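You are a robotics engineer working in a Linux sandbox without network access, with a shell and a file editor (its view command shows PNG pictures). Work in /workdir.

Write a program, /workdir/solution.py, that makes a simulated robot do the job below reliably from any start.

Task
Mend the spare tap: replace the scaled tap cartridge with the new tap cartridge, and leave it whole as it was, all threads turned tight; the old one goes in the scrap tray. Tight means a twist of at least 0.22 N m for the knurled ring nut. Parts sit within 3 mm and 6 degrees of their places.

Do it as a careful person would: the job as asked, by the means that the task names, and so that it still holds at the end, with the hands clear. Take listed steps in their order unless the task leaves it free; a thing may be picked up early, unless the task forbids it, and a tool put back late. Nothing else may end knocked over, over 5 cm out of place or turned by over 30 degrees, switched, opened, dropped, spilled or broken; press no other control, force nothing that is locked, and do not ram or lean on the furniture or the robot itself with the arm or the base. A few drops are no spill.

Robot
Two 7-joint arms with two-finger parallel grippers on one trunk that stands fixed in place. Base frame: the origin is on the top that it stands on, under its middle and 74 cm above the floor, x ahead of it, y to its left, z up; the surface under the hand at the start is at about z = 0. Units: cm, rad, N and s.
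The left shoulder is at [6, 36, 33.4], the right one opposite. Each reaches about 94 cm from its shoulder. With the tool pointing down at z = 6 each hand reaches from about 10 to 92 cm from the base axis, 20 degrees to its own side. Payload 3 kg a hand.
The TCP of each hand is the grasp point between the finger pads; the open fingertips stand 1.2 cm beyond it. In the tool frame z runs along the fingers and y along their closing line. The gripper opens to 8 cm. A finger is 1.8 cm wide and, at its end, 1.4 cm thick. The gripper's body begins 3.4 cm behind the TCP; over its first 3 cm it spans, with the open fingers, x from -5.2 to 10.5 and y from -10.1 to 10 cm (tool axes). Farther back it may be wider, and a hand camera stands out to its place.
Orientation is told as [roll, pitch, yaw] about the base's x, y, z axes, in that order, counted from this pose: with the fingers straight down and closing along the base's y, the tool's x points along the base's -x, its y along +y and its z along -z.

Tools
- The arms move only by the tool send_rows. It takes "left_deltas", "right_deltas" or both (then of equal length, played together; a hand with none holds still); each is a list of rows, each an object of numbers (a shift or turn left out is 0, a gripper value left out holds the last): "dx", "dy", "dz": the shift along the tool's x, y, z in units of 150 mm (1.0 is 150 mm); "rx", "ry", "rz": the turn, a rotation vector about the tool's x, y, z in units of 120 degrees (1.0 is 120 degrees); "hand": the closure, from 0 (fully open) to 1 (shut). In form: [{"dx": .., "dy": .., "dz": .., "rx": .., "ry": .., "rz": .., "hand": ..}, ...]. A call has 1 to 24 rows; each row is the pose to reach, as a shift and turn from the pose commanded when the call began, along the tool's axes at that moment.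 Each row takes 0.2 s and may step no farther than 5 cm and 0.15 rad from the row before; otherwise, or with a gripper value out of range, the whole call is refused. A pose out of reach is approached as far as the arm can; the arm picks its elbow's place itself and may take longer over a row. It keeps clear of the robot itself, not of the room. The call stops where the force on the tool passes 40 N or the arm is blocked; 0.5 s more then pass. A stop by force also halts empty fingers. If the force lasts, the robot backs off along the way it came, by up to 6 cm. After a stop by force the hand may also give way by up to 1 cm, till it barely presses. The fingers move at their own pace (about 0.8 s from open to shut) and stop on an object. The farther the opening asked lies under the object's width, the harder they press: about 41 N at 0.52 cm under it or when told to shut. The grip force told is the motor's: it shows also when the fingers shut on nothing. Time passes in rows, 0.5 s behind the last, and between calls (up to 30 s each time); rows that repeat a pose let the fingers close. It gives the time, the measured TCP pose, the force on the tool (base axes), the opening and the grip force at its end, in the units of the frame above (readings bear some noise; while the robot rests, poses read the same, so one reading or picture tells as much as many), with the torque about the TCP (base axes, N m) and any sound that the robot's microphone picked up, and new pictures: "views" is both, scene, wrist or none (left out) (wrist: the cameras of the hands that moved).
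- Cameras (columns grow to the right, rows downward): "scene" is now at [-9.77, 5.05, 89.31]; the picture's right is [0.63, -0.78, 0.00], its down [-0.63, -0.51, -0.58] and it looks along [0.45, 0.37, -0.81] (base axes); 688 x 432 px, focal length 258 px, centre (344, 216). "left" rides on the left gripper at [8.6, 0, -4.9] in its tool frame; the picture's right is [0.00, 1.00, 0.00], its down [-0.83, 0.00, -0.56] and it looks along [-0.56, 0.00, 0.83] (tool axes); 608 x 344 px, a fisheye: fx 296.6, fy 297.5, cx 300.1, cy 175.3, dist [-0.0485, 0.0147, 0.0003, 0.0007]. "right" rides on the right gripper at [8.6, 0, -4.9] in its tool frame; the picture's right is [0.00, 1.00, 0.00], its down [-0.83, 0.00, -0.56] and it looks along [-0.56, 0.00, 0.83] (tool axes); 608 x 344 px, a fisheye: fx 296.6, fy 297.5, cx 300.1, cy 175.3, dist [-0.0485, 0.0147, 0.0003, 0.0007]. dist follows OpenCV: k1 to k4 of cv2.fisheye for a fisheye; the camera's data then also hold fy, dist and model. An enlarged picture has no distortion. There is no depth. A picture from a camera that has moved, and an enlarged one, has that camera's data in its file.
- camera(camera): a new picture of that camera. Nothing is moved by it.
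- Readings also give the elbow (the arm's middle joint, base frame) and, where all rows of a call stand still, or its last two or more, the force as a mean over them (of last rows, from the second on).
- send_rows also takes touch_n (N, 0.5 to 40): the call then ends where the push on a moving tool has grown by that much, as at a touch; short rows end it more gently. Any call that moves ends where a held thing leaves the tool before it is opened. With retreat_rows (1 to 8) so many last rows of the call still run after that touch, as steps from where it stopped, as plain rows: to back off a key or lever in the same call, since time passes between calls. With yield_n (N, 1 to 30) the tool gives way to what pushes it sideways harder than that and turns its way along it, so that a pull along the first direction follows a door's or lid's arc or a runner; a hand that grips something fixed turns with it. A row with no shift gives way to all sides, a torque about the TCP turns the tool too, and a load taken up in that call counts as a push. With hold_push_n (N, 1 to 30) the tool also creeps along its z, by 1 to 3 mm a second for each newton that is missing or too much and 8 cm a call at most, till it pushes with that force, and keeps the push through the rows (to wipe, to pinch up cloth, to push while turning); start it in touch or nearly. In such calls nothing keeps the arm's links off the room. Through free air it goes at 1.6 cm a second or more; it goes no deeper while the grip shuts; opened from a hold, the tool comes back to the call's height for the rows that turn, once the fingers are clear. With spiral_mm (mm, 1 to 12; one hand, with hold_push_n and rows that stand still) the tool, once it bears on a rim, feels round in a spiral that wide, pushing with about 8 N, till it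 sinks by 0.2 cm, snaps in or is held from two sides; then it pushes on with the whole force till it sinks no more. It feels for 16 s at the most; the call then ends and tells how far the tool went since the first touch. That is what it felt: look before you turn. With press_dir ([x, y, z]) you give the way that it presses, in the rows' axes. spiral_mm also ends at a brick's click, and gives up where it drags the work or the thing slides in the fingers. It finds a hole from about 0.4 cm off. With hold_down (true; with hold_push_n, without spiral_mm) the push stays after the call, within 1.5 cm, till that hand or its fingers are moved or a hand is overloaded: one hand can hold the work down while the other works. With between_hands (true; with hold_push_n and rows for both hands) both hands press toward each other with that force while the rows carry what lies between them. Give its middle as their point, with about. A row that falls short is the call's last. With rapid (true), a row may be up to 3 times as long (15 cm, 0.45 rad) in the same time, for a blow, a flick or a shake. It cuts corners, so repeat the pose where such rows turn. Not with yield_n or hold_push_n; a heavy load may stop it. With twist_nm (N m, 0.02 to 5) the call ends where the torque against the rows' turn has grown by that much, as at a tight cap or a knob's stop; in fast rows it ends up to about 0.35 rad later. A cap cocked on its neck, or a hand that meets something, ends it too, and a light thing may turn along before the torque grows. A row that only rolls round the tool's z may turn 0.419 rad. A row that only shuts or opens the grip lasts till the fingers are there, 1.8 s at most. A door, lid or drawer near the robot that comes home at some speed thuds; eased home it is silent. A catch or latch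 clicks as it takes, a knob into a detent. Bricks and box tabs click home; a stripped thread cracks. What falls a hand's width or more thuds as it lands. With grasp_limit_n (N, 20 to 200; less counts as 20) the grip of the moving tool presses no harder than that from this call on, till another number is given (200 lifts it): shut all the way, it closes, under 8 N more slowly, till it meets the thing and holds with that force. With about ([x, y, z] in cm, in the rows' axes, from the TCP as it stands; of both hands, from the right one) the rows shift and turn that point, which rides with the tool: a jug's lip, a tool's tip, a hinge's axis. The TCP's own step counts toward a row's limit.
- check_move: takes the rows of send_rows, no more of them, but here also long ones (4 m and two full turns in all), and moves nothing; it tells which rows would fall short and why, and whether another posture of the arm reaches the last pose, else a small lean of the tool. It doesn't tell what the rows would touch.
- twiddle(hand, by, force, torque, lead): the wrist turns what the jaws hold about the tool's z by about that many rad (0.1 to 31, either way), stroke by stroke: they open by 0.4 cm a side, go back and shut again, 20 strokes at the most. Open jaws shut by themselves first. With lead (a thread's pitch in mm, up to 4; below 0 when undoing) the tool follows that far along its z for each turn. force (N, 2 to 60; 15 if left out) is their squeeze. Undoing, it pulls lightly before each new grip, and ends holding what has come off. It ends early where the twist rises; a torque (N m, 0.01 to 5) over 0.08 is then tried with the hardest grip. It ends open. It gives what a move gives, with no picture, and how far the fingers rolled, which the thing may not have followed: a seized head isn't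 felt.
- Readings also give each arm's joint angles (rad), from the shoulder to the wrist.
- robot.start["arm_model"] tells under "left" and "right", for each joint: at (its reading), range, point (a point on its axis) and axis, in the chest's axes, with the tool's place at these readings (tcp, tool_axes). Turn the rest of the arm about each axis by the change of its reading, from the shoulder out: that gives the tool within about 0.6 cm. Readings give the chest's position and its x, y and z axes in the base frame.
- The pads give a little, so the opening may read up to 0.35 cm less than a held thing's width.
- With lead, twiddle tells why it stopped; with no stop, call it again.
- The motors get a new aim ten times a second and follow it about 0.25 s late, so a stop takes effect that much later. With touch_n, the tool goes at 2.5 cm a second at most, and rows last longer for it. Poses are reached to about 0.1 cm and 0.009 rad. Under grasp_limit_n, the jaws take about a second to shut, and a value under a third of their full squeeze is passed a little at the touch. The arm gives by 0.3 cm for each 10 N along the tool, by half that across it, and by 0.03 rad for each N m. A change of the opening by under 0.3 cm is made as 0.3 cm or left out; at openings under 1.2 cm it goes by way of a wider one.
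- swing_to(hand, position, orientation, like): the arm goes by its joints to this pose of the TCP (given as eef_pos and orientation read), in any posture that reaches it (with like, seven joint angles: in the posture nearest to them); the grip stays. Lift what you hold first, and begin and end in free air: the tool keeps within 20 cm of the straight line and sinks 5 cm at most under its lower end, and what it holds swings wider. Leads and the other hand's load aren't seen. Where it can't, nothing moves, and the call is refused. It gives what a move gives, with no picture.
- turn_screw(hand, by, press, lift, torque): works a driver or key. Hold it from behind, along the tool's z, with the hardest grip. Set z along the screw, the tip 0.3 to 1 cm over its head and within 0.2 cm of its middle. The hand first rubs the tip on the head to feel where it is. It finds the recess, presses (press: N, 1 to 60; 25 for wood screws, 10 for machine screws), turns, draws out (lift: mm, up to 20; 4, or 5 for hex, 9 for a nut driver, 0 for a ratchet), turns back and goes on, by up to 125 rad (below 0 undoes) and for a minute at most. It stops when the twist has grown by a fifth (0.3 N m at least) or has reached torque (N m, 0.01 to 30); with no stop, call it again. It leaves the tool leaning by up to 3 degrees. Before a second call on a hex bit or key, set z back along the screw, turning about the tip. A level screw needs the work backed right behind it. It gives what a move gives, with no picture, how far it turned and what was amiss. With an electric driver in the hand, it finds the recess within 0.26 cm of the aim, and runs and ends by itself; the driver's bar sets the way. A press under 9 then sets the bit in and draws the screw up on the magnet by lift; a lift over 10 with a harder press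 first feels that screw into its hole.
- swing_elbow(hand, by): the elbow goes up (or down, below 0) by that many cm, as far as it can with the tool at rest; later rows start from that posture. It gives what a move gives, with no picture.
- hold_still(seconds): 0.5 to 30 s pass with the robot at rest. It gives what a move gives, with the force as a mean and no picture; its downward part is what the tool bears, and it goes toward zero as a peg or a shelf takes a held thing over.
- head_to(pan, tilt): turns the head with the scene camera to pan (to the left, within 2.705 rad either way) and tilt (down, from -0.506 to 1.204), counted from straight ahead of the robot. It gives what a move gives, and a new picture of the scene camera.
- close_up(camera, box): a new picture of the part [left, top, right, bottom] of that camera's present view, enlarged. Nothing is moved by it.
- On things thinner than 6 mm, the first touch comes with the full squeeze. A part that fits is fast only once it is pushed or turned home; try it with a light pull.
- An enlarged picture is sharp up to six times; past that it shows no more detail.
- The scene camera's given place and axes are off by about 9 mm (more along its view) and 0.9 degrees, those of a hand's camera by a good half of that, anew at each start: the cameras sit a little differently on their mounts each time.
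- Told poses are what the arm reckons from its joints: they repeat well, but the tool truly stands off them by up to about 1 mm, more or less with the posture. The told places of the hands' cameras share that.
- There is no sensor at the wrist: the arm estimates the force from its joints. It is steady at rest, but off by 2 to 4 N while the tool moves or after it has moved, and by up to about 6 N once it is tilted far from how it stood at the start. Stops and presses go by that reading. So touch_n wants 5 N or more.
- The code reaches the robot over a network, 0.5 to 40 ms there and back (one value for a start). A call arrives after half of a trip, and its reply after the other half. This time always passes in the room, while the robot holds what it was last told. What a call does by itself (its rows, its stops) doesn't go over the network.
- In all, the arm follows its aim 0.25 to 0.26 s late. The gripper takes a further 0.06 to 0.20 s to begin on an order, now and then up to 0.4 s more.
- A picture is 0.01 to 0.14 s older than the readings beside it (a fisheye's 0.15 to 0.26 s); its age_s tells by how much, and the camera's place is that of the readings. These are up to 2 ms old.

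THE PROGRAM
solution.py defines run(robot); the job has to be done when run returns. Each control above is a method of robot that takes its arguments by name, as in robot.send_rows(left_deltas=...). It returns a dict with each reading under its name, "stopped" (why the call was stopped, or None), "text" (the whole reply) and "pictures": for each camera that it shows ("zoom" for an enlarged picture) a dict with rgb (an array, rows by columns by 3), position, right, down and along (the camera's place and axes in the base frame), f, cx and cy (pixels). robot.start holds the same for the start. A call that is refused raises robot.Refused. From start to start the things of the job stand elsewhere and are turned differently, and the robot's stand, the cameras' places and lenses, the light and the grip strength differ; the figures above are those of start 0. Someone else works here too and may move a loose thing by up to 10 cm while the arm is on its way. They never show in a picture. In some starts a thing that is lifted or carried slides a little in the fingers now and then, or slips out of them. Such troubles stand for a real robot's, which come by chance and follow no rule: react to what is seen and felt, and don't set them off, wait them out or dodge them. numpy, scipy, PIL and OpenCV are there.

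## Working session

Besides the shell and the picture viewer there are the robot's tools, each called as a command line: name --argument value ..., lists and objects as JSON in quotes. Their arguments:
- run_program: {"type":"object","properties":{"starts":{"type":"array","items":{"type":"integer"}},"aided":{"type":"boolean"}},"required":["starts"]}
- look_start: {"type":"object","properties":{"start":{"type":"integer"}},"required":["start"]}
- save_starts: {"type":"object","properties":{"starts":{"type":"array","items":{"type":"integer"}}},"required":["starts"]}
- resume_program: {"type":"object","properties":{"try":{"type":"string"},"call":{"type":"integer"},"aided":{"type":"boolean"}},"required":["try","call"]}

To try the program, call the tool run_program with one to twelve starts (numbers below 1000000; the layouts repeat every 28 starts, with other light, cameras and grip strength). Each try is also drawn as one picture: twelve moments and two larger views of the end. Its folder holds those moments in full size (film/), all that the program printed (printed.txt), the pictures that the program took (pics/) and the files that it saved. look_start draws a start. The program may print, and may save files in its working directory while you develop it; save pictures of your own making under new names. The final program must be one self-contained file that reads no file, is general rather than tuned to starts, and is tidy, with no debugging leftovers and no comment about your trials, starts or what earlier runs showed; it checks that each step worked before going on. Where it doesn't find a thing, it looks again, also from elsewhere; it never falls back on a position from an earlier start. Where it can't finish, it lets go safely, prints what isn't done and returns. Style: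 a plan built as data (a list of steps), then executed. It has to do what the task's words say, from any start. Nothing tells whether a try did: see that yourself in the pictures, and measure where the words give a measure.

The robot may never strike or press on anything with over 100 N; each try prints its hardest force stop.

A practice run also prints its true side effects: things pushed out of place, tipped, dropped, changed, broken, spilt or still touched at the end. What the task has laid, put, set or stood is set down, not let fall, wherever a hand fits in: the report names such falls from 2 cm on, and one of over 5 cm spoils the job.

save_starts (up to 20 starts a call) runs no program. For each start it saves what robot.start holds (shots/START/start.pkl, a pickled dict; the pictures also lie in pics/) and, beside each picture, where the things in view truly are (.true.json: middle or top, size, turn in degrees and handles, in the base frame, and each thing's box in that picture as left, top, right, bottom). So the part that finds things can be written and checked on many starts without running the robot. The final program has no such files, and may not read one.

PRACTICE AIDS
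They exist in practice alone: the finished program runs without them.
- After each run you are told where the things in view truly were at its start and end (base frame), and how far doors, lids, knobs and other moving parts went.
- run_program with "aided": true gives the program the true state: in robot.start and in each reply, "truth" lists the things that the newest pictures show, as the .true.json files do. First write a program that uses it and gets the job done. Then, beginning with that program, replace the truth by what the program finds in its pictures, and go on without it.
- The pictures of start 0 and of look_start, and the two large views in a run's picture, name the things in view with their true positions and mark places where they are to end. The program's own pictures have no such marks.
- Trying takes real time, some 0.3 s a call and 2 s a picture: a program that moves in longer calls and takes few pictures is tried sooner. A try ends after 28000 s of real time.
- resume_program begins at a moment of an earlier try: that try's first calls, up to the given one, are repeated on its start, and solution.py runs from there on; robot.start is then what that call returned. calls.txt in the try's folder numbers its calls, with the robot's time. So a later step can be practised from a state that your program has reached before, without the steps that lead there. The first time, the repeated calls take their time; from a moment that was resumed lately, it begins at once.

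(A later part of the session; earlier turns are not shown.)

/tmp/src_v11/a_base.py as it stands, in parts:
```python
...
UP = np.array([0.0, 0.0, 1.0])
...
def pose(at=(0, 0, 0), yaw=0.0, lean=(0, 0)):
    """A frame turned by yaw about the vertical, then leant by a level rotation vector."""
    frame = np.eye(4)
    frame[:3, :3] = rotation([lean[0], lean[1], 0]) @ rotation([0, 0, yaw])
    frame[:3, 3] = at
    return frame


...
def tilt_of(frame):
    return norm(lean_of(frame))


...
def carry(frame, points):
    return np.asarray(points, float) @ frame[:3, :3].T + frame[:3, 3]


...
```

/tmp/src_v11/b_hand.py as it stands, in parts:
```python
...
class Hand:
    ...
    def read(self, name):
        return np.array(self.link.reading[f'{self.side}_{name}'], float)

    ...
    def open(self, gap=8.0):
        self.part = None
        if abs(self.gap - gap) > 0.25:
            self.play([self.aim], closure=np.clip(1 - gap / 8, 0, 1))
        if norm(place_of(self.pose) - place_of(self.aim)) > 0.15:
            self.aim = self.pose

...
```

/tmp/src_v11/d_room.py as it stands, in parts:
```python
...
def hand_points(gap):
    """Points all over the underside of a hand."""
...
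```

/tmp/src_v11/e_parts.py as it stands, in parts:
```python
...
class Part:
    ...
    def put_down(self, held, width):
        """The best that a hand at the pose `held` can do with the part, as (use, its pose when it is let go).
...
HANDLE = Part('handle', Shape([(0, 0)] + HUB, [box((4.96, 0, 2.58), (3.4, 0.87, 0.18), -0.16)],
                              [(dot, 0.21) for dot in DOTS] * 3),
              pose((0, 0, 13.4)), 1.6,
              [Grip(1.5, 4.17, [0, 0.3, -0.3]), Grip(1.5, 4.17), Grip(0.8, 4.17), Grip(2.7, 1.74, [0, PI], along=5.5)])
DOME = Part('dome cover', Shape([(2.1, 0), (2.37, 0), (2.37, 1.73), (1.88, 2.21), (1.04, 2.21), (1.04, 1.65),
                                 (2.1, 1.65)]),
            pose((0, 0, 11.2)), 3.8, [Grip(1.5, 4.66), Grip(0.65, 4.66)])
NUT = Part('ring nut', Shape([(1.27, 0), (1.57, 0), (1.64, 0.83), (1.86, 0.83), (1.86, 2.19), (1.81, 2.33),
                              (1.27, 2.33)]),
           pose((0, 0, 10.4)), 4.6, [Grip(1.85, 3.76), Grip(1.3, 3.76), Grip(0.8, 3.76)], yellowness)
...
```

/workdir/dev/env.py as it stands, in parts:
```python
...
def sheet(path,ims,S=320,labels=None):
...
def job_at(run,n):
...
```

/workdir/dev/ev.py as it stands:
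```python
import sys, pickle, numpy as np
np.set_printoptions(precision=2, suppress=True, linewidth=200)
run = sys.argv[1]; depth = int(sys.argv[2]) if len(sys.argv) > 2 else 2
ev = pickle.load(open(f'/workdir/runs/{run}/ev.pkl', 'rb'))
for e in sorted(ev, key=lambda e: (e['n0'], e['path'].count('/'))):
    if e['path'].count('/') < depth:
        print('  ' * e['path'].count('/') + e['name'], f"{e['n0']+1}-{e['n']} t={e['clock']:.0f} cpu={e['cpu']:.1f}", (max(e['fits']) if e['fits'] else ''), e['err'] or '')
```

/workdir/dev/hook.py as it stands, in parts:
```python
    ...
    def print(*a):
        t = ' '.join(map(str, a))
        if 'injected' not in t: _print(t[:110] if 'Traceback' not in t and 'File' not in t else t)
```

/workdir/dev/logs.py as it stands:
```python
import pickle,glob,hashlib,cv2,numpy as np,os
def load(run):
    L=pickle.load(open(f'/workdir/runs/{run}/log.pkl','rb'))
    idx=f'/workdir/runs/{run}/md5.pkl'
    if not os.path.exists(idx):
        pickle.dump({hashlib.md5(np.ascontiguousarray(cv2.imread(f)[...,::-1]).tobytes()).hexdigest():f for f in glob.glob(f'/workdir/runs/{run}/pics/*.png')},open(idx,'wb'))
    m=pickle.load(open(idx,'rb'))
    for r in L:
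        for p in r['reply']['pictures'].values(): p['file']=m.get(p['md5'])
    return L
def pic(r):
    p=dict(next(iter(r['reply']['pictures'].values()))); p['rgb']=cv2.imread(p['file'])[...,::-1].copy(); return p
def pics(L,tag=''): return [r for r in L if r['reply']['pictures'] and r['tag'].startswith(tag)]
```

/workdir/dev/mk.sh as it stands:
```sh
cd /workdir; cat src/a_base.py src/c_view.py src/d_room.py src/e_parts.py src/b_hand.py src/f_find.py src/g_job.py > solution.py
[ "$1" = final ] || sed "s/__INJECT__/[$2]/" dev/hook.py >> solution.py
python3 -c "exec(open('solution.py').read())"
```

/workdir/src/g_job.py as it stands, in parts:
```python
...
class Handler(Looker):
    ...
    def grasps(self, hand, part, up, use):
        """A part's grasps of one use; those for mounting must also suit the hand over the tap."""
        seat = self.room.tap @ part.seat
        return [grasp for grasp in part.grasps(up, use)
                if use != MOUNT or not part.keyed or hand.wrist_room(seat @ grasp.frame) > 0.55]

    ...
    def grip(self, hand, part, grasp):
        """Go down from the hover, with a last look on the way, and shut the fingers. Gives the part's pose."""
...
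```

```bash
cd /workdir && ls runs/039_start119/pics | grep png | tr '\n' ' ' | cut -c1-2500; echo; awk '{print $1,$2,$4}' runs/039_start119/calls.txt | grep -v check_move | awk '{printf "%s:%s:%s ", $1,int($2),substr($3,1,5)}' | cut -c1-200; cat runs/039_start119/pics/$(ls runs/039_start119/pics | grep json | sed -n 50p) | cut -c1-900
```

```text
000_left.png 000_right.png 000_scene.png 007_right.png 010_right.png 014_right.png 017_right.png 020_right.png 024_right.png 025_zoom.png 028_zoom.png 032_zoom.png 035_zoom.png 039_zoom.png 042_zoom.png 047_right.png 050_right.png 054_right.png 061_zoom.png 073_zoom.png 079_zoom.png 086_zoom.png 092_zoom.png 102_zoom.png 1068_zoom.png 108_zoom.png 1116_zoom.png 1121_zoom.png 1126_zoom.png 1131_zoom.png 1136_zoom.png 1143_zoom.png 1153_zoom.png 115_zoom.png 1163_zoom.png 1168_zoom.png 1173_zoom.png 1180_zoom.png 1188_zoom.png 1207_zoom.png 1212_zoom.png 1218_zoom.png 121_zoom.png 1223_zoom.png 1228_zoom.png 1235_zoom.png 1241_zoom.png 1244_zoom.png 1253_zoom.png 1260_zoom.png 1267_zoom.png 1277_zoom.png 1282_zoom.png 1289_zoom.png 1297_zoom.png 1300_zoom.png 1326_zoom.png 1331_zoom.png 1336_zoom.png 1341_zoom.png 1346_zoom.png 1352_zoom.png 1357_zoom.png 1366_zoom.png 1371_zoom.png 1377_zoom.png 1382_zoom.png 1393_zoom.png 1397_zoom.png 1439_zoom.png 1445_zoom.png 1453_zoom.png 1457_zoom.png 1465_zoom.png 1485_zoom.png 1490_zoom.png 1497_zoom.png 1502_zoom.png 1521_zoom.png 1526_zoom.png 1532_zoom.png 161_zoom.png 177_zoom.png 182_zoom.png 187_zoom.png 193_zoom.png 197_zoom.png 204_zoom.png 213_zoom.png 222_zoom.png 228_zoom.png 233_zoom.png 240_zoom.png 245_zoom.png 252_zoom.png 259_zoom.png 268_zoom.png 274_zoom.png 279_zoom.png 284_zoom.png 290_zoom.png 296_zoom.png 303_zoom.png 313_zoom.png 324_zoom.png 335_zoom.png 341_zoom.png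 350_zoom.png 355_zoom.png 360_zoom.png 368_zoom.png 372_zoom.png 378_zoom.png 391_zoom.png 396_zoom.png 401_zoom.png 406_zoom.png 411_zoom.png 417_zoom.png 422_zoom.png 428_zoom.png 433_zoom.png 444_zoom.png 449_right.png 450_zoom.png 456_zoom.png 462_zoom.png 467_zoom.png 472_zoom.png 478_zoom.png 483_zoom.png 490_zoom.png 495_zoom.png 499_zoom.png 504_zoom.png 509_zoom.png 510_zoom.png 516_zoom.png 521_zoom.png 526_zoom.png 532_zoom.png 537_zoom.png 538_zoom.png 689_zoom.png 725_zoom.png 730_zoom.png 731_zoom.png 879_zoom.png 914_zoom.png 919_zoom.png 920_zoom.png 

1:0:send_ 2:1:send_ 3:3:swing 4:5:send_ 5:6:hold_ 6:6:camer 7:7:send_ 8:8:hold_ 9:8:camer 10:9:send_ 11:10:hold_ 12:10:camer 13:11:send_ 14:12:hold_ 15:12:camer 16:13:send_ 17:14:hold_ 18:14:camer 19:
{"position": [28.98, 17.75, 29.56], "right": [0.001, -1.0, 0.008], "down": [-0.8254, 0.0037, 0.5646], "along": [-0.5646, -0.0072, -0.8253], "f": 434.2, "cx": 311.5, "cy": 314.4, "age_s": 0.226}
```

```bash
cd /workdir && sh dev/mk.sh && tail -5 solution.py | cut -c1-100
```

```text
    Job.attempt = _tolerant
    _print = print
    def print(*a):
        t = ' '.join(map(str, a))
        if 'injected' not in t: _print(t[:110] if 'Traceback' not in t and 'File' not in t else t)
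```

run_program --starts '[119,120,121,129]' --aided true

```text
start 119: the program ran to its end; ended at 1084 s after 772 calls; force stops 0; side effects: none; picture: runs/040_start119/film.png
truly, at the start (base frame, cm): new tap cartridge middle [42.6, 39.9, 4.2], turned -25.0 degrees; tap handle middle [35.5, 28.9, 15.0], turned -90.0 degrees; dome cover middle [35.5, 25.5, 12.3], turned -90.0 degrees; scrap tray top [24.6, 13.8, 0.4], turned -16.0 degrees; filter housing middle [39.1, 69.0, 6.9], turned -90.0 degrees; filter housing middle [30.3, 69.0, 6.9], turned -90.0 degrees; pump unit middle [52.5, -9.5, 7.6], turned -90.0 degrees; leaflet middle [56.8, 17.4, 13.3], turned -89.0 degrees; filter housing middle [21.5, 69.0, 6.9], turned -90.0 degrees; turned pump stand middle [52.5, -9.5, 5.0], turned -90.0 degrees; soap flask middle [43.5, -11.5, 5.6], turned -90.0 degrees
truly, at the end (base frame, cm): new tap cartridge middle [35.3, 25.5, 10.8], turned -90.0 degrees; tap handle middle [35.5, 28.8, 15.0], turned -90.0 degrees; dome cover middle [35.5, 25.5, 12.3], turned -80.0 degrees; scaled tap cartridge middle [25.4, 13.2, 4.6], turned -90.0 degrees; scrap tray top [25.4, 13.4, 0.4], turned -17.0 degrees; pump unit middle [52.5, -9.5, 7.6], turned -90.0 degrees; rail bow middle [52.4, -31.0, 7.5], turned -90.0 degrees; soap flask middle [43.3, -12.4, 5.6], turned -96.0 degrees; turned pump stand middle [52.5, -9.5, 5.0], turned -90.0 degrees; filter housing middle [30.3, 69.0, 6.9], turned -90.0 degrees; leaflet middle [67.9, -29.5, 13.3], turned -90.0 degrees; filter housing middle [21.5, 69.0, 6.9], turned -90.0 degrees; filter housing middle [39.1, 69.0, 6.9], turned -90.0 degrees; pump collar middle [35.0, -13.0, 1.0], turned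 -90.0 degrees; leaflet middle [56.8, 17.4, 13.3], turned -89.0 degrees
take the handle off: the handle left the fingers
take the handle off: the handle has been moved
The tap is mended.
real 1209

start 120: the program ran to its end; ended at 543 s after 443 calls; force stops 0; side effects: none; picture: runs/040_start120/film.png
truly, at the start (base frame, cm): new tap cartridge middle [23.8, 47.6, 4.2], turned -50.0 degrees; tap handle middle [35.5, 38.9, 15.0], turned -90.0 degrees; dome cover middle [35.5, 35.5, 12.3], turned -90.0 degrees; scrap tray top [32.7, 17.1, 0.4], turned 7.0 degrees; pump unit middle [52.5, 0.5, 7.6], turned -90.0 degrees; soap flask middle [43.5, -1.5, 5.6], turned -90.0 degrees; turned pump stand middle [52.5, 0.5, 5.0], turned -90.0 degrees; leaflet middle [56.8, 30.9, 13.3], turned -90.0 degrees; filter housing middle [39.1, 79.0, 6.9], turned -90.0 degrees; rail bow middle [52.4, -21.0, 7.5], turned -90.0 degrees; filter housing middle [30.3, 79.0, 6.9], turned -90.0 degrees; pump collar middle [35.0, -3.0, 1.0], turned -90.0 degrees; brush pot middle [28.5, 7.0, 2.4], turned -90.0 degrees; scrap tray middle [32.7, 17.1, 1.1], turned 7.0 degrees
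truly, at the end (base frame, cm): new tap cartridge middle [35.3, 35.5, 10.8], turned -90.0 degrees; tap handle middle [35.5, 38.9, 15.0], turned -90.0 degrees; dome cover middle [35.5, 35.5, 12.3], turned -72.0 degrees; scaled tap cartridge middle [32.6, 17.0, 4.6], turned -90.0 degrees; scrap tray top [32.7, 17.1, 0.4], turned 7.0 degrees; rail bow middle [52.4, -21.0, 7.5], turned -90.0 degrees; pump unit middle [52.5, 0.5, 7.6], turned -90.0 degrees; soap flask middle [43.5, -1.5, 5.6], turned -90.0 degrees; turned pump stand middle [52.5, 0.5, 5.0], turned -90.0 degrees; leaflet middle [67.9, -19.5, 13.3], turned -90.0 degrees; long drilled block middle [52.5, -21.0, 1.7], turned -90.0 degrees; caddy base middle [40.6, -19.5, 2.7], turned -90.0 degrees; filter housing middle [30.3, 79.0, 6.9], turned -90.0 degrees; filter housing middle [21.5, 79.0, 6.9], turned -90.0 degrees; pump collar middle [35.0, -3.0, 1.0], turned -90.0 degrees; filter housing middle [39.1, 79.0, 6.9], turned -90.0 degrees
put the new cartridge in: the right hand was held up: out of reach
put the new cartridge in: the right hand was held up: out of reach
put the new cartridge in: the right hand was held up: out of reach
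The tap is mended.
real 590

start 121: the program ran to its end; ended at 517 s after 375 calls; force stops 0; side effects: none; picture: runs/040_start121/film.png
truly, at the start (base frame, cm): new tap cartridge middle [29.7, 37.4, 4.2], turned 118.0 degrees; tap handle middle [35.5, 28.9, 15.0], turned -90.0 degrees; dome cover middle [35.5, 25.5, 12.3], turned -90.0 degrees; scrap tray top [20.9, 19.0, 0.4], turned -8.0 degrees; filter housing middle [39.1, 69.0, 6.9], turned -90.0 degrees; leaflet middle [53.7, 22.5, 13.3], turned -87.0 degrees; pump unit middle [52.5, -9.5, 7.6], turned -90.0 degrees; filter housing middle [30.3, 69.0, 6.9], turned -90.0 degrees; turned pump stand middle [52.5, -9.5, 5.0], turned -90.0 degrees; soap flask middle [43.5, -11.5, 5.6], turned -90.0 degrees; filter housing middle [21.5, 69.0, 6.9], turned -90.0 degrees; brush pot middle [28.5, -3.0, 2.4], turned -90.0 degrees; pump collar middle [35.0, -13.0, 1.0], turned -90.0 degrees
truly, at the end (base frame, cm): new tap cartridge middle [35.4, 25.5, 10.8], turned -90.0 degrees; tap handle middle [35.5, 28.9, 15.0], turned -90.0 degrees; dome cover middle [35.5, 25.5, 12.3], turned -43.0 degrees; scaled tap cartridge middle [20.6, 18.8, 4.6], turned -90.0 degrees; scrap tray top [20.9, 19.0, 0.4], turned -8.0 degrees; pump unit middle [52.5, -9.5, 7.6], turned -90.0 degrees; rail bow middle [52.4, -31.0, 7.5], turned -90.0 degrees; soap flask middle [43.5, -11.5, 5.6], turned -90.0 degrees; turned pump stand middle [52.5, -9.5, 5.0], turned -90.0 degrees; filter housing middle [30.3, 69.0, 6.9], turned -90.0 degrees; filter housing middle [21.5, 69.0, 6.9], turned -90.0 degrees; leaflet middle [67.9, -29.5, 13.3], turned -90.0 degrees; filter housing middle [39.1, 69.0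, 6.9], turned -90.0 degrees; pump collar middle [35.0, -13.0, 1.0], turned -90.0 degrees
put the new cartridge in: the new cartridge does not go into its place
The tap is mended.
real 582

start 129: the program ran to its end; ended at 481 s after 370 calls; force stops 0; side effects: none; picture: runs/040_start129/film.png
truly, at the start (base frame, cm): new tap cartridge middle [40.4, 59.6, 4.2], turned -153.0 degrees; tap handle middle [35.5, 38.9, 15.0], turned -90.0 degrees; dome cover middle [35.5, 35.5, 12.3], turned -90.0 degrees; scrap tray top [29.4, 21.1, 0.4], turned -31.0 degrees; pump unit middle [52.5, 0.5, 7.6], turned -90.0 degrees; turned pump stand middle [52.5, 0.5, 5.0], turned -90.0 degrees; soap flask middle [43.5, -1.5, 5.6], turned -90.0 degrees; leaflet middle [58.5, 32.1, 13.3], turned -100.0 degrees; rail bow middle [52.4, -21.0, 7.5], turned -90.0 degrees; pump collar middle [35.0, -3.0, 1.0], turned -90.0 degrees; brush pot middle [28.5, 7.0, 2.4], turned -90.0 degrees; leaflet middle [67.9, -19.5, 13.3], turned -90.0 degrees; scrap tray middle [29.4, 21.1, 1.1], turned -31.0 degrees; filter housing middle [39.1, 79.0, 6.9], turned -90.0 degrees
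truly, at the end (base frame, cm): new tap cartridge middle [35.4, 35.5, 10.8], turned -89.0 degrees; tap handle middle [35.5, 38.9, 15.0], turned -89.0 degrees; dome cover middle [35.5, 35.5, 12.3], turned 17.0 degrees; scaled tap cartridge middle [29.1, 20.8, 4.6], turned -90.0 degrees; scrap tray top [29.4, 21.1, 0.4], turned -31.0 degrees; rail bow middle [52.4, -21.0, 7.5], turned -90.0 degrees; pump unit middle [52.5, 0.5, 7.6], turned -90.0 degrees; soap flask middle [43.5, -1.5, 5.6], turned -90.0 degrees; turned pump stand middle [52.5, 0.5, 5.0], turned -90.0 degrees; leaflet middle [67.9, -19.5, 13.3], turned -90.0 degrees; long drilled block middle [52.5, -21.0, 1.7], turned -90.0 degrees; caddy base middle [40.6, -19.5, 2.7], turned -90.0 degrees; filter housing middle [30.3, 79.0, 6.9], turned -90.0 degrees; pump collar middle [35.0, -3.0, 1.0], turned -90.0 degrees; filter housing middle [21.5, 79.0, 6.9], turned -90.0 degrees; filter housing middle [39.1, 79.0, 6.9], turned -90.0 degrees
The tap is mended.
real 509
```

```bash
cd /workdir && cat > dev/pics.py <<'E'
"""Montage of a run's own pictures between two picture numbers."""
exec(open('/workdir/dev/env.py').read())
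import glob,json,os
run,lo,hi=sys.argv[1],int(sys.argv[2]),int(sys.argv[3]); S=int(sys.argv[4]) if len(sys.argv)>4 else 215
fs=sorted((int(os.path.basename(f).split('_')[0]),f) for f in glob.glob(f'/workdir/runs/{run}/pics/*.png'))
fs=[(n,f) for n,f in fs if lo<=n<=hi]; ims=[];labels=[]
for n,f in fs:
    im=cv2.imread(f); g=max(1,min(3,110/max(im.mean(),1))); ims.append(cv2.rotate(np.clip(im*float(g),0,255).astype(np.uint8),cv2.ROTATE_180))
    labels.append(f"{n} {np.round(json.load(open(f[:-4]+'.json'))['position']).astype(int).tolist()}")
sheet('/tmp/p.png',ims,S,labels); print(len(ims))
E
python dev/pics.py 039_start119 440 1068
```

```text
30
```

View /tmp/p.png

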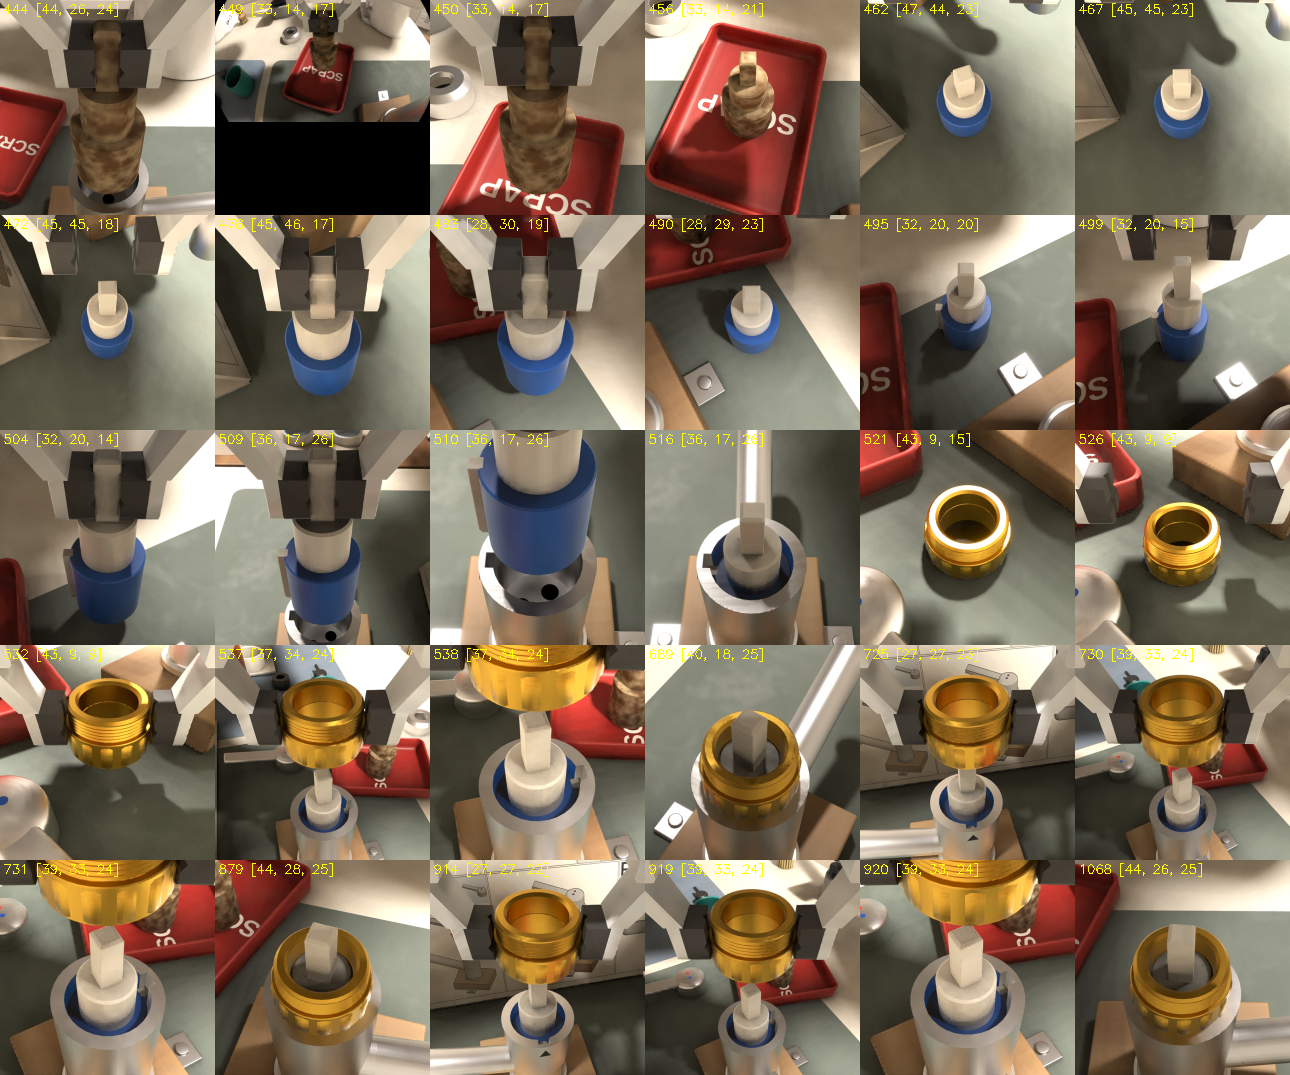

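```bash
cd /workdir && python dev/pics.py 039_start119 161 433 185
```

```text
41
```

View /tmp/p.png

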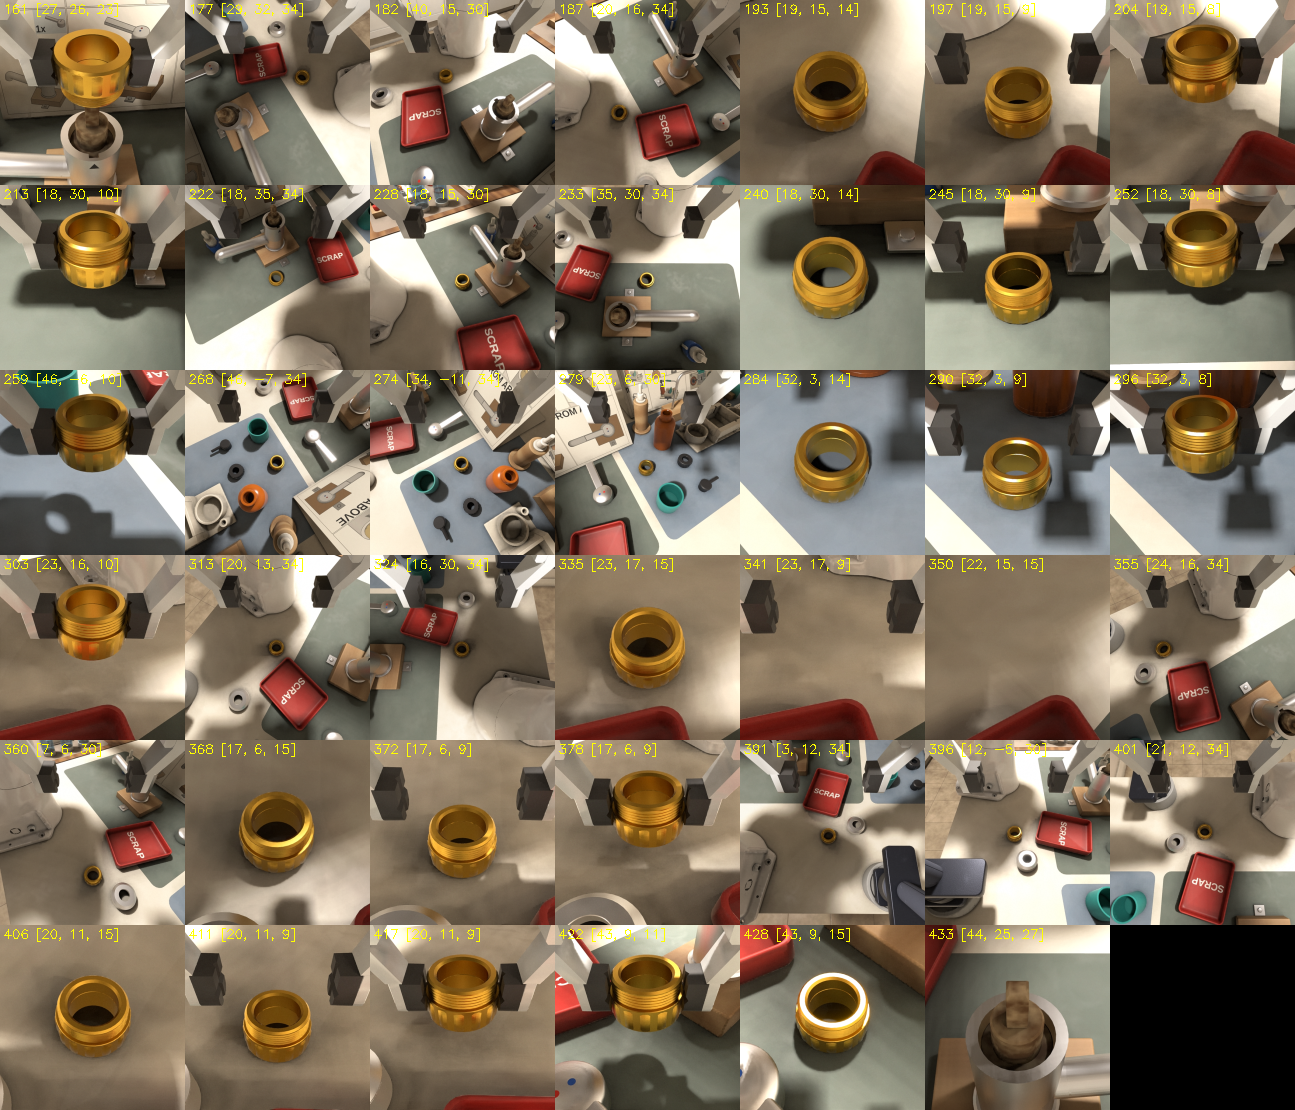

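```bash
cd /workdir && cat > /tmp/t1.py <<'E'
exec(open('/workdir/dev/env.py').read())
import collections
for part in (NUT,DOME,HANDLE):
  for up in (-UP,np.array([1.,0,0])):
    for use in (STAND,LAY,SHIFT):
        gs=part.grasps(up,use)
        c=collections.Counter((g.grip.height,round(float(np.arccos(up@g.frame[:3,2])),1),round(float(tilt_of(part.put_down(g.frame,g.grip.width)[1])),2)) for g in gs)
        print(part.name,up,use,len(gs),dict(c) if use!=SHIFT else '')
E
python /tmp/t1.py; sed -n 150,260p runs/039_start119/calls.txt | awk '{printf "%s:%s:%s ", $1,int($2),substr($4,1,5)}'; sed -n 40,80p dev/env.py
```

```text
ring nut [-0. -0. -1.] 1 0 {}
ring nut [-0. -0. -1.] 2 720 {(1.85, 0.9, 1.57): 48, (1.85, 0.8, 1.57): 48, (1.85, 0.7, 1.57): 48, (1.85, 0.6, 1.67): 48, (1.85, 0.9, 1.67): 24, (1.85, 0.9, 1.62): 24, (1.3, 0.9, 1.57): 48, (1.3, 0.8, 1.57): 48, (1.3, 0.7, 1.57): 48, (1.3, 0.6, 1.67): 48, (1.3, 0.9, 1.67): 24, (1.3, 0.9, 1.62): 24, (0.8, 0.9, 1.57): 48, (0.8, 0.8, 1.57): 48, (0.8, 0.7, 1.57): 48, (0.8, 0.6, 1.67): 48, (0.8, 0.9, 1.67): 24, (0.8, 0.9, 1.62): 24}
ring nut [-0. -0. -1.] 3 2016 
ring nut [1. 0. 0.] 1 324 {(1.85, 0.9, 0.0): 2, (1.85, 0.8, 0.0): 8, (1.85, 0.7, 0.1): 3, (1.85, 0.7, 0.0): 3, (1.85, 0.6, 0.2): 7, (1.85, 0.6, 0.1): 3, (1.85, 0.5, 0.2): 2, (1.85, 0.4, 0.3): 2, (1.85, 0.3, 0.4): 2, (1.85, 0.2, 0.5): 2, (1.85, 0.1, 0.6): 2, (1.85, 0.5, 0.3): 4, (1.85, 0.4, 0.4): 4, (1.85, 0.3, 0.5): 4, (1.85, 0.3, 0.6): 4, (1.85, 0.8, 0.1): 4, (1.85, 0.8, 0.2): 2, (1.85, 0.7, 0.2): 4, (1.85, 0.6, 0.3): 4, (1.85, 0.6, 0.4): 4, (1.85, 0.6, 0.5): 10, (1.85, 0.5, 0.6): 6, (1.85, 0.9, 0.2): 5, (1.85, 0.9, 0.3): 5, (1.85, 0.8, 0.4): 9, (1.85, 0.8, 0.5): 8, (1.85, 0.8, 0.6): 4, (1.85, 0.9, 0.6): 4, (1.85, 0.7, 0.6): 4, (1.85, 0.6, 0.6): 4, (1.85, 0.7, 0.4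): 6, (1.85, 0.8, 0.3): 5, (1.3, 0.9, 0.3): 7, (1.3, 0.9, 0.0): 1, (1.3, 0.8, 0.3): 6, (1.3, 0.8, 0.0): 3, (1.3, 0.7, 0.4): 8, (1.3, 0.7, 0.1): 3, (1.3, 0.6, 0.4): 9, (1.3, 0.6, 0.2): 3, (1.3, 0.5, 0.4): 3, (1.3, 0.5, 0.3): 3, (1.3, 0.4, 0.4): 3, (1.3, 0.4, 0.3): 1, (1.3, 0.3, 0.5): 3, (1.3, 0.3, 0.4): 1, (1.3, 0.2, 0.6): 1, (1.3, 0.2, 0.5): 1, (1.3, 0.1, 0.6): 1, (1.3, 0.6, 0.3): 4, (1.3, 0.4, 0.5): 2, (1.3, 0.3, 0.6): 4, (1.3, 0.8, 0.4): 11, (1.3, 0.8, 0.1): 2, (1.3, 0.8, 0.2): 2, (1.3, 0.7, 0.3): 2, (1.3, 0.6, 0.5): 7, (1.3, 0.6, 0.6): 7, (1.3, 0.5, 0.6): 3, (1.3, 0.9, 0.4): 4, (1.3, 0.8, 0.5): 8, (1.3, 0.8, 0.6): 6, (1.3, 0.9, 0.6): 2, (1.3, 0.7, 0.6): 2, (1.3, 0.7, 0.5): 3, (0.8, 0.9, 0.6): 2, (0.8, 0.9, 0.3): 2, (0.8, 0.8, 0.3): 5, (0.8, 0.7, 0.3): 3, (0.8, 0.6, 0.4): 7, (0.8, 0.5, 0.4): 3, (0.8, 0.4, 0.4): 1, (0.8, 0.3, 0.5): 1, (0.8, 0.2, 0.6): 1, (0.8, 0.4, 0.5): 2, (0.8, 0.3, 0.6): 2, (0.8, 0.8, 0.4): 5, (0.8, 0.7, 0.4): 2, (0.8, 0.6, 0.5): 2, (0.8, 0.6, 0.6): 5, (0.8, 0.9, 0.4): 4, (0.8, 0.8, 0.5): 4, (0.8, 0.8, 0.6): 4, (0.8, 0.7, 0.5): 3}
ring nut [1. 0. 0.] 2 902 {(1.85, 0.0, 1.57): 4, (1.85, 0.1, 1.57): 6, (1.85, 0.2, 1.57): 6, (1.85, 0.3, 1.57): 38, (1.85, 0.4, 1.57): 18, (1.85, 0.5, 1.57): 36, (1.85, 0.6, 1.57): 53, (1.85, 0.7, 1.57): 14, (1.85, 0.8, 1.57): 60, (1.85, 0.9, 1.57): 22, (1.85, 0.8, 1.67): 2, (1.85, 0.8, 1.62): 2, (1.85, 0.7, 1.67): 3, (1.85, 0.6, 1.62): 3, (1.3, 0.1, 1.57): 7, (1.3, 0.0, 1.57): 4, (1.3, 0.2, 1.57): 6, (1.3, 0.3, 1.57): 40, (1.3, 0.4, 1.57): 18, (1.3, 0.5, 1.57): 39, (1.3, 0.6, 1.57): 55, (1.3, 0.7, 1.57): 16, (1.3, 0.8, 1.57): 62, (1.3, 0.9, 1.57): 24, (1.3, 0.8, 1.67): 2, (1.3, 0.8, 1.62): 2, (1.3, 0.7, 1.67): 3, (1.3, 0.6, 1.62): 3, (0.8, 0.8, 1.27): 3, (0.8, 0.7, 1.42): 3, (0.8, 0.6, 1.42): 3, (0.8, 0.5, 1.57): 45, (0.8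, 0.4, 1.57): 21, (0.8, 0.3, 1.57): 45, (0.8, 0.2, 1.57): 7, (0.8, 0.1, 1.57): 8, (0.8, 0.0, 1.57): 4, (0.8, 0.6, 1.57): 68, (0.8, 0.7, 1.57): 23, (0.8, 0.8, 1.57): 75, (0.8, 0.9, 1.57): 30, (0.8, 0.8, 1.42): 4, (0.8, 0.8, 1.67): 4, (0.8, 0.8, 1.62): 2, (0.8, 0.7, 1.67): 6, (0.8, 0.6, 1.62): 3}
ring nut [1. 0. 0.] 3 34 
dome cover [-0. -0. -1.] 1 0 {}
dome cover [-0. -0. -1.] 2 528 {(1.5, 0.9, 1.57): 72, (1.5, 0.8, 1.57): 48, (1.5, 0.7, 1.57): 48, (1.5, 0.6, 1.67): 48, (1.5, 0.8, 1.67): 24, (1.5, 0.9, 1.62): 24, (0.65, 0.9, 1.57): 72, (0.65, 0.8, 1.57): 48, (0.65, 0.7, 1.57): 48, (0.65, 0.6, 1.67): 48, (0.65, 0.8, 1.67): 24, (0.65, 0.9, 1.62): 24}
dome cover [-0. -0. -1.] 3 1296 
dome cover [1. 0. 0.] 1 266 {(1.5, 0.9, 0.1): 1, (1.5, 0.9, 0.0): 1, (1.5, 0.8, 0.1): 9, (1.5, 0.8, 0.0): 3, (1.5, 0.7, 0.1): 6, (1.5, 0.6, 0.2): 5, (1.5, 0.6, 0.1): 3, (1.5, 0.5, 0.3): 5, (1.5, 0.5, 0.2): 1, (1.5, 0.4, 0.3): 2, (1.5, 0.3, 0.4): 2, (1.5, 0.2, 0.5): 2, (1.5, 0.1, 0.6): 2, (1.5, 0.6, 0.3): 6, (1.5, 0.4, 0.4): 4, (1.5, 0.3, 0.5): 4, (1.5, 0.3, 0.6): 4, (1.5, 0.8, 0.2): 2, (1.5, 0.7, 0.3): 2, (1.5, 0.7, 0.2): 2, (1.5, 0.6, 0.4): 4, (1.5, 0.6, 0.5): 10, (1.5, 0.5, 0.6): 6, (1.5, 0.9, 0.3): 7, (1.5, 0.9, 0.2): 3, (1.5, 0.8, 0.4): 11, (1.5, 0.8, 0.5): 8, (1.5, 0.8, 0.6): 4, (1.5, 0.9, 0.6): 4, (1.5, 0.7, 0.6): 4, (1.5, 0.6, 0.6): 4, (1.5, 0.7, 0.4): 6, (1.5, 0.8, 0.3): 3, (0.65, 0.9, 0.5): 2, (0.65, 0.9, 0.3): 4, (0.65, 0.8, 0.5): 20, (0.65, 0.8, 0.3): 7, (0.65, 0.7, 0.5): 9, (0.65, 0.7, 0.3): 5, (0.65, 0.6, 0.5): 10, (0.65, 0.6, 0.3): 5, (0.65, 0.5, 0.6): 6, (0.65, 0.5, 0.3): 1, (0.65, 0.4, 0.6): 3, (0.65, 0.4, 0.4): 1, (0.65, 0.3, 0.6): 5, (0.65, 0.3, 0.5): 3, (0.65, 0.2, 0.6): 1, (0.65, 0.2, 0.5): 1, (0.65, 0.1, 0.6): 1, (0.65, 0.6, 0.6): 13, (0.65, 0.5, 0.4): 2, (0.65, 0.4, 0.5): 2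, (0.65, 0.7, 0.6): 4, (0.65, 0.6, 0.4): 2, (0.65, 0.9, 0.6): 6, (0.65, 0.9, 0.4): 2, (0.65, 0.8, 0.6): 8, (0.65, 0.8, 0.4): 3}
dome cover [1. 0. 0.] 2 558 {(1.5, 0.0, 1.57): 4, (1.5, 0.1, 1.57): 6, (1.5, 0.2, 1.57): 6, (1.5, 0.3, 1.57): 38, (1.5, 0.4, 1.57): 18, (1.5, 0.5, 1.57): 36, (1.5, 0.6, 1.57): 56, (1.5, 0.7, 1.57): 14, (1.5, 0.8, 1.57): 62, (1.5, 0.9, 1.57): 22, (1.5, 0.8, 1.67): 2, (1.5, 0.8, 1.62): 2, (1.5, 0.7, 1.67): 3, (1.5, 0.7, 1.62): 3, (0.65, 0.1, 1.57): 7, (0.65, 0.0, 1.57): 4, (0.65, 0.2, 1.57): 6, (0.65, 0.3, 1.57): 40, (0.65, 0.4, 1.57): 18, (0.65, 0.5, 1.57): 39, (0.65, 0.6, 1.57): 58, (0.65, 0.7, 1.57): 16, (0.65, 0.8, 1.57): 64, (0.65, 0.9, 1.57): 24, (0.65, 0.8, 1.67): 2, (0.65, 0.8, 1.62): 2, (0.65, 0.7, 1.67): 3, (0.65, 0.7, 1.62): 3}
dome cover [1. 0. 0.] 3 16 
handle [-0. -0. -1.] 1 0 {}
handle [-0. -0. -1.] 2 372 {(1.5, 0.6, 1.67): 44, (1.5, 0.7, 1.57): 36, (1.5, 0.8, 1.57): 36, (1.5, 0.9, 1.57): 34, (0.8, 0.9, 1.57): 42, (0.8, 0.8, 1.57): 45, (0.8, 0.7, 1.57): 50, (0.8, 0.6, 1.67): 58, (0.8, 0.9, 1.67): 4, (0.8, 0.9, 1.62): 6, (0.8, 0.8, 1.62): 1, (2.7, 0.9, 1.57): 4, (2.7, 0.8, 1.57): 4, (2.7, 0.7, 1.57): 4, (2.7, 0.6, 1.67): 4}
handle [-0. -0. -1.] 3 893 
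handle [1. 0. 0.] 1 35 {(2.7, 0.9, 0.0): 2, (2.7, 0.8, 0.0): 2, (2.7, 0.7, 0.0): 2, (2.7, 0.6, 0.1): 2, (2.7, 0.5, 0.2): 2, (2.7, 0.4, 0.3): 2, (2.7, 0.3, 0.4): 2, (2.7, 0.2, 0.5): 2, (2.7, 0.1, 0.6): 3, (2.7, 0.2, 0.6): 2, (2.7, 0.3, 0.5): 2, (2.7, 0.4, 0.5): 1, (2.7, 0.4, 0.4): 1, (2.7, 0.5, 0.4): 2, (2.7, 0.6, 0.3): 2, (2.7, 0.7, 0.3): 1, (2.7, 0.7, 0.2): 1, (2.7, 0.8, 0.2): 2, (2.7, 0.9, 0.1): 2}
handle [1. 0. 0.] 2 42 {(0.8, 0.9, 1.57): 1, (2.7, 0.0, 1.57): 4, (2.7, 0.1, 1.57): 5, (2.7, 0.2, 1.57): 4, (2.7, 0.3, 1.57): 4, (2.7, 0.4, 1.57): 4, (2.7, 0.5, 1.57): 4, (2.7, 0.6, 1.57): 4, (2.7, 0.7, 1.57): 4, (2.7, 0.8, 1.57): 4, (2.7, 0.9, 1.57): 4}
handle [1. 0. 0.] 3 1 
150:197:close 151:197:check 152:197:check 153:200:send_ 154:201:hold_ 155:201:close 156:201:check 157:201:check 158:204:send_ 159:205:hold_ 160:206:close 161:214:check 162:214:check 163:216:send_ 164:217:hold_ 165:217:close 166:218:send_ 167:220:send_ 168:221:hold_ 169:221:close 170:222:send_ 171:224:send_ 172:226:send_ 173:227:send_ 174:228:hold_ 175:228:close 176:237:check 177:237:check 178:237:check 179:237:check 180:243:send_ 181:244:send_ 182:245:hold_ 183:245:close 184:247:send_ 185:249:send_ 186:250:send_ 187:251:send_ 188:251:check 189:251:check 190:253:send_ 191:254:hold_ 192:254:close 193:254:check 194:254:check 195:257:send_ 196:258:hold_ 197:258:close 198:258:check 199:258:check 200:262:send_ 201:263:hold_ 202:263:close 203:271:check 204:271:check 205:277:send_ 206:278:send_ 207:279:hold_ 208:279:close 209:280:send_ 210:281:send_ 211:284:send_ 212:285:hold_ 213:285:close 214:286:send_ 215:288:send_ 216:289:send_ 217:290:send_ 218:291:hold_ 219:292:close 220:300:check 221:300:check 222:305:send_ 223:307:send_ 224:308:hold_ 225:308:close 226:310:send_ 227:312:send_ 228:313:send_ 229:314:send_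 230:314:check 231:314:check 232:316:send_ 233:317:hold_ 234:317:close 235:317:check 236:317:check 237:320:send_ 238:321:hold_ 239:321:close 240:322:check 241:322:check 242:325:send_ 243:326:hold_ 244:326:close 245:332:check 246:332:check 247:333:send_ 248:334:hold_ 249:334:close 250:335:send_ 251:336:send_ 252:339:send_ 253:340:hold_ 254:340:close 255:341:send_ 256:343:send_ 257:344:send_ 258:345:send_ 259:346:hold_ 260:346:close class Fake:
    class Refused(Exception): pass
    def __init__(self,start): self.start=start
    def check_move(self,**k): return dict(text='every row is in reach')
def job_at(run,n):
    L=load(run); layout=int(run.split('start')[1])%28
    job=Job(Fake(pickle.load(open(f'/workdir/shots/{layout}/start.pkl','rb'))))
    k=n-1
    while 'left_eef_pos' not in L[k]['reply']: k-=1
    job.link.reading=L[k]['reply']; st=L[min(n,len(L)-1)]['state']; room=job.room
    room.tap=st['tap']; room.tray=st['tray']; room.loose={PARTS[n]:f for n,f in st['loose'].items()}; room.mounted=[PARTS[n] for n in st['mounted']]
    R=pickle.load(open(f'/workdir/runs/{run}/room.pkl','rb')); room.bare=R['bare']; room.plan=Plan(place_of(room.tap),36,0.5)
    if R['pts'] is not None: room.clutter=[Heap(R['pts'],0.5)]
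    for h in job.hands:
        s=st['hands'][h.side]; h.aim=h.pose; h.mount=s['mount']; h.part=s['part'] and PARTS[s['part']]; h.load=s['load']; h.width=s['gap']
    return job
```

```bash
cd /workdir && cat > /tmp/t1.py <<'E'
exec(open('/workdir/dev/env.py').read())
import collections
job=job_at('040_start119',150); room=job.room
for part in (NUT,DOME,HANDLE):
    frame=pose((22,2,0))@part.rests[-1]
    for use in (LAY,):
        gs=part.grasps(frame[2,:3],use)
        low=[carry(frame@g.frame,hand_points(g.grip.width+1.6))[:,2].min() for g in gs]
        print(part.name,len(gs),np.sort(low)[::-1][::24][:8])
E
python /tmp/t1.py; cat dev/falls.py | head -30; grep -n "upside\|inverted" -r dev/*.py | head
```

```text
ring nut 720 [-0.06 -0.43 -0.56 -0.93 -1.11 -1.48 -1.5  -1.99]
dome cover 528 [ 0.5  -0.03 -0.35 -0.4  -0.88 -1.25 -1.47 -1.96]
handle 372 [ 0.81  0.75  0.31  0.11  0.05 -0.39 -0.48 -1.22]
"""Real slips: where the hand was, and where the part came to lie."""
exec(open('/workdir/dev/env.py').read())
from slide import truth
import glob,os
runs=sorted(os.path.basename(p) for pre in sys.argv[1:] for p in glob.glob(f'/workdir/runs/{pre}*'))
n=0
for run in runs:
    try: L=load(run)
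    except Exception: continue
    n+=1
    for i,r in enumerate(L):
        rep=r['reply']; s=rep.get('stopped') or ''
        if 'held thing left' in s:
            side='left' if '(left hand)' in s else 'right'; part=r['state']['hands'][side]['part']
            if not part: continue
            p=np.array(rep[side+'_eef_pos']); a=place_of(r['state']['hands'][side]['aim']); t=None
            for q in L[i+3:i+150]:
                t=truth(q,part)
                if t and q['name'] in('camera','close_up'): break
            d=norm(np.array(t['centre'][:2])-p[:2]).round(0) if t else None
            print(run[1:3]+run[9:].rjust(4),r['n'],part[:6],'/'.join(x.split(':')[0] for x in r['tag'].split('/')[-2:]),'from',a.round().astype(int).tolist(),'at',p.round().astype(int).tolist(),'tap',place_of(r['state']['tap'])[:2].round().astype(int).tolist(),'->',t and np.round(t['centre']).astype(int).tolist(),t and t['tilt'],'d',d)
print(n,'runs')
```

```bash
cd /workdir && python dev/ev.py 040_start120 2>&1 | sed -n '/mount:new/,/mount:ring/p' | cut -c1-170;  python dev/ev.py 040_start121 2>&1 | sed -n '/mount:new/,/mount:ring/p' | cut -c1-170; python dev/ev.py 040_start119 2>&1 | head -24 | cut -c1-200
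```

```text
mount:new cartridge 191-214 t=265 cpu=8.6 0.5 Setback('the right hand was held up: out of reach')
  hold:right:new cartridge 191-214 t=265 cpu=8.6 0.5 Setback('the right hand was held up: out of reach')
come_free 215-217 t=272 cpu=0.0  
mount:new cartridge 218-232 t=292 cpu=3.9 0.52 Setback('the right hand was held up: out of reach')
  hold:right:new cartridge 218-232 t=292 cpu=3.9 0.52 Setback('the right hand was held up: out of reach')
come_free 233-235 t=298 cpu=0.0  
mount:new cartridge 236-272 t=326 cpu=6.8 0.52 Setback('the right hand was held up: out of reach')
  hold:right:new cartridge 236-272 t=326 cpu=6.8 0.52 Setback('the right hand was held up: out of reach')
come_free 273-275 t=332 cpu=0.0  
mount:new cartridge 276-320 t=387 cpu=9.0 0.49 
  hold:right:new cartridge 276-306 t=370 cpu=8.1 0.44 
  sight_load:right 307-308 t=371 cpu=0.3 0.48 
  travel:right 309-310 t=376 cpu=0.1  
  sight_load:right 311-312 t=377 cpu=0.3 0.49 
  sight_tap:right 313-313 t=377 cpu=0.1 0.27 
  insert:right 316-316 t=384 cpu=0.0  
  check_seat:right:new cartridge 319-320 t=387 cpu=0.1 0.4 
mount:ring nut 321-384 t=474 cpu=1.4 0.48 
mount:new cartridge 176-215 t=308 cpu=10.1 0.53 Setback('the new cartridge does not go into its place')
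  hold:right:new cartridge 176-194 t=242 cpu=8.4 0.53 
  sight_load:right 195-196 t=243 cpu=0.3 0.48 
  travel:right 197-198 t=247 cpu=0.1  
  sight_load:right 199-200 t=248 cpu=0.3 0.46 
  sight_tap:right 201-201 t=248 cpu=0.1 0.28 
  insert:right 204-215 t=308 cpu=1.0 0.29 Setback('the new cartridge does not go into its place')
come_free 216-218 t=315 cpu=0.0  
mount:new cartridge 219-259 t=368 cpu=12.2 0.56 
  hold:right:new cartridge 219-243 t=349 cpu=11.3 0.56 
  sight_load:right 244-245 t=350 cpu=0.3 0.51 
  travel:right 246-248 t=356 cpu=0.1  
  sight_load:right 249-250 t=357 cpu=0.3 0.52 
  sight_tap:right 251-251 t=357 cpu=0.1 0.29 
  insert:right 254-255 t=365 cpu=0.0  
  check_seat:right:new cartridge 258-259 t=368 cpu=0.1 0.42 
mount:ring nut 260-316 t=443 cpu=1.5 0.45 
survey 1-47 t=42 cpu=13.4 0.33 
  overview 4-12 t=10 cpu=0.0  
  overview 13-21 t=17 cpu=0.0  
  find_tap 22-22 t=17 cpu=0.7  
  calibrate_on_dots 23-38 t=34 cpu=0.8 0.33 
  overview 39-47 t=42 cpu=0.0  
take_off:handle 48-65 t=76 cpu=0.9 0.45 Setback('the handle left the fingers')
  hold:right:handle 48-60 t=71 cpu=0.4 0.28 
  set_aside:right:right 61-65 t=76 cpu=0.5 0.45 Setback('the handle left the fingers')
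come_free 66-69 t=85 cpu=0.0  
take_off:handle 70-405 t=594 cpu=162.7 0.58 Setback('the handle has been moved')
  hold:right:handle 70-405 t=594 cpu=162.7 0.58 Setback('the handle has been moved')
come_free 406-408 t=601 cpu=0.0  
take_off:handle 409-487 t=714 cpu=33.7 0.52 
  hold:right:handle 409-471 t=693 cpu=29.7 0.52 
  set_aside:right:right 472-487 t=714 cpu=3.9 0.52 
take_off:dome cover 488-512 t=744 cpu=1.1 0.54 
  hold:right:dome cover 488-499 t=731 cpu=0.3 0.31 
  set_aside:right:right 500-512 t=744 cpu=0.8 0.54 
take_off:ring nut 513-563 t=820 cpu=1.3 0.49 
  hold:right:ring nut 513-549 t=803 cpu=0.3 0.32 
  set_aside:right:right 550-563 t=820 cpu=1.0 0.49 
scrap:scaled cartridge 564-590 t=850 cpu=4.4 0.45 
  hold:right:scaled cartridge 564-576 t=836 cpu=0.3 0.33 
```

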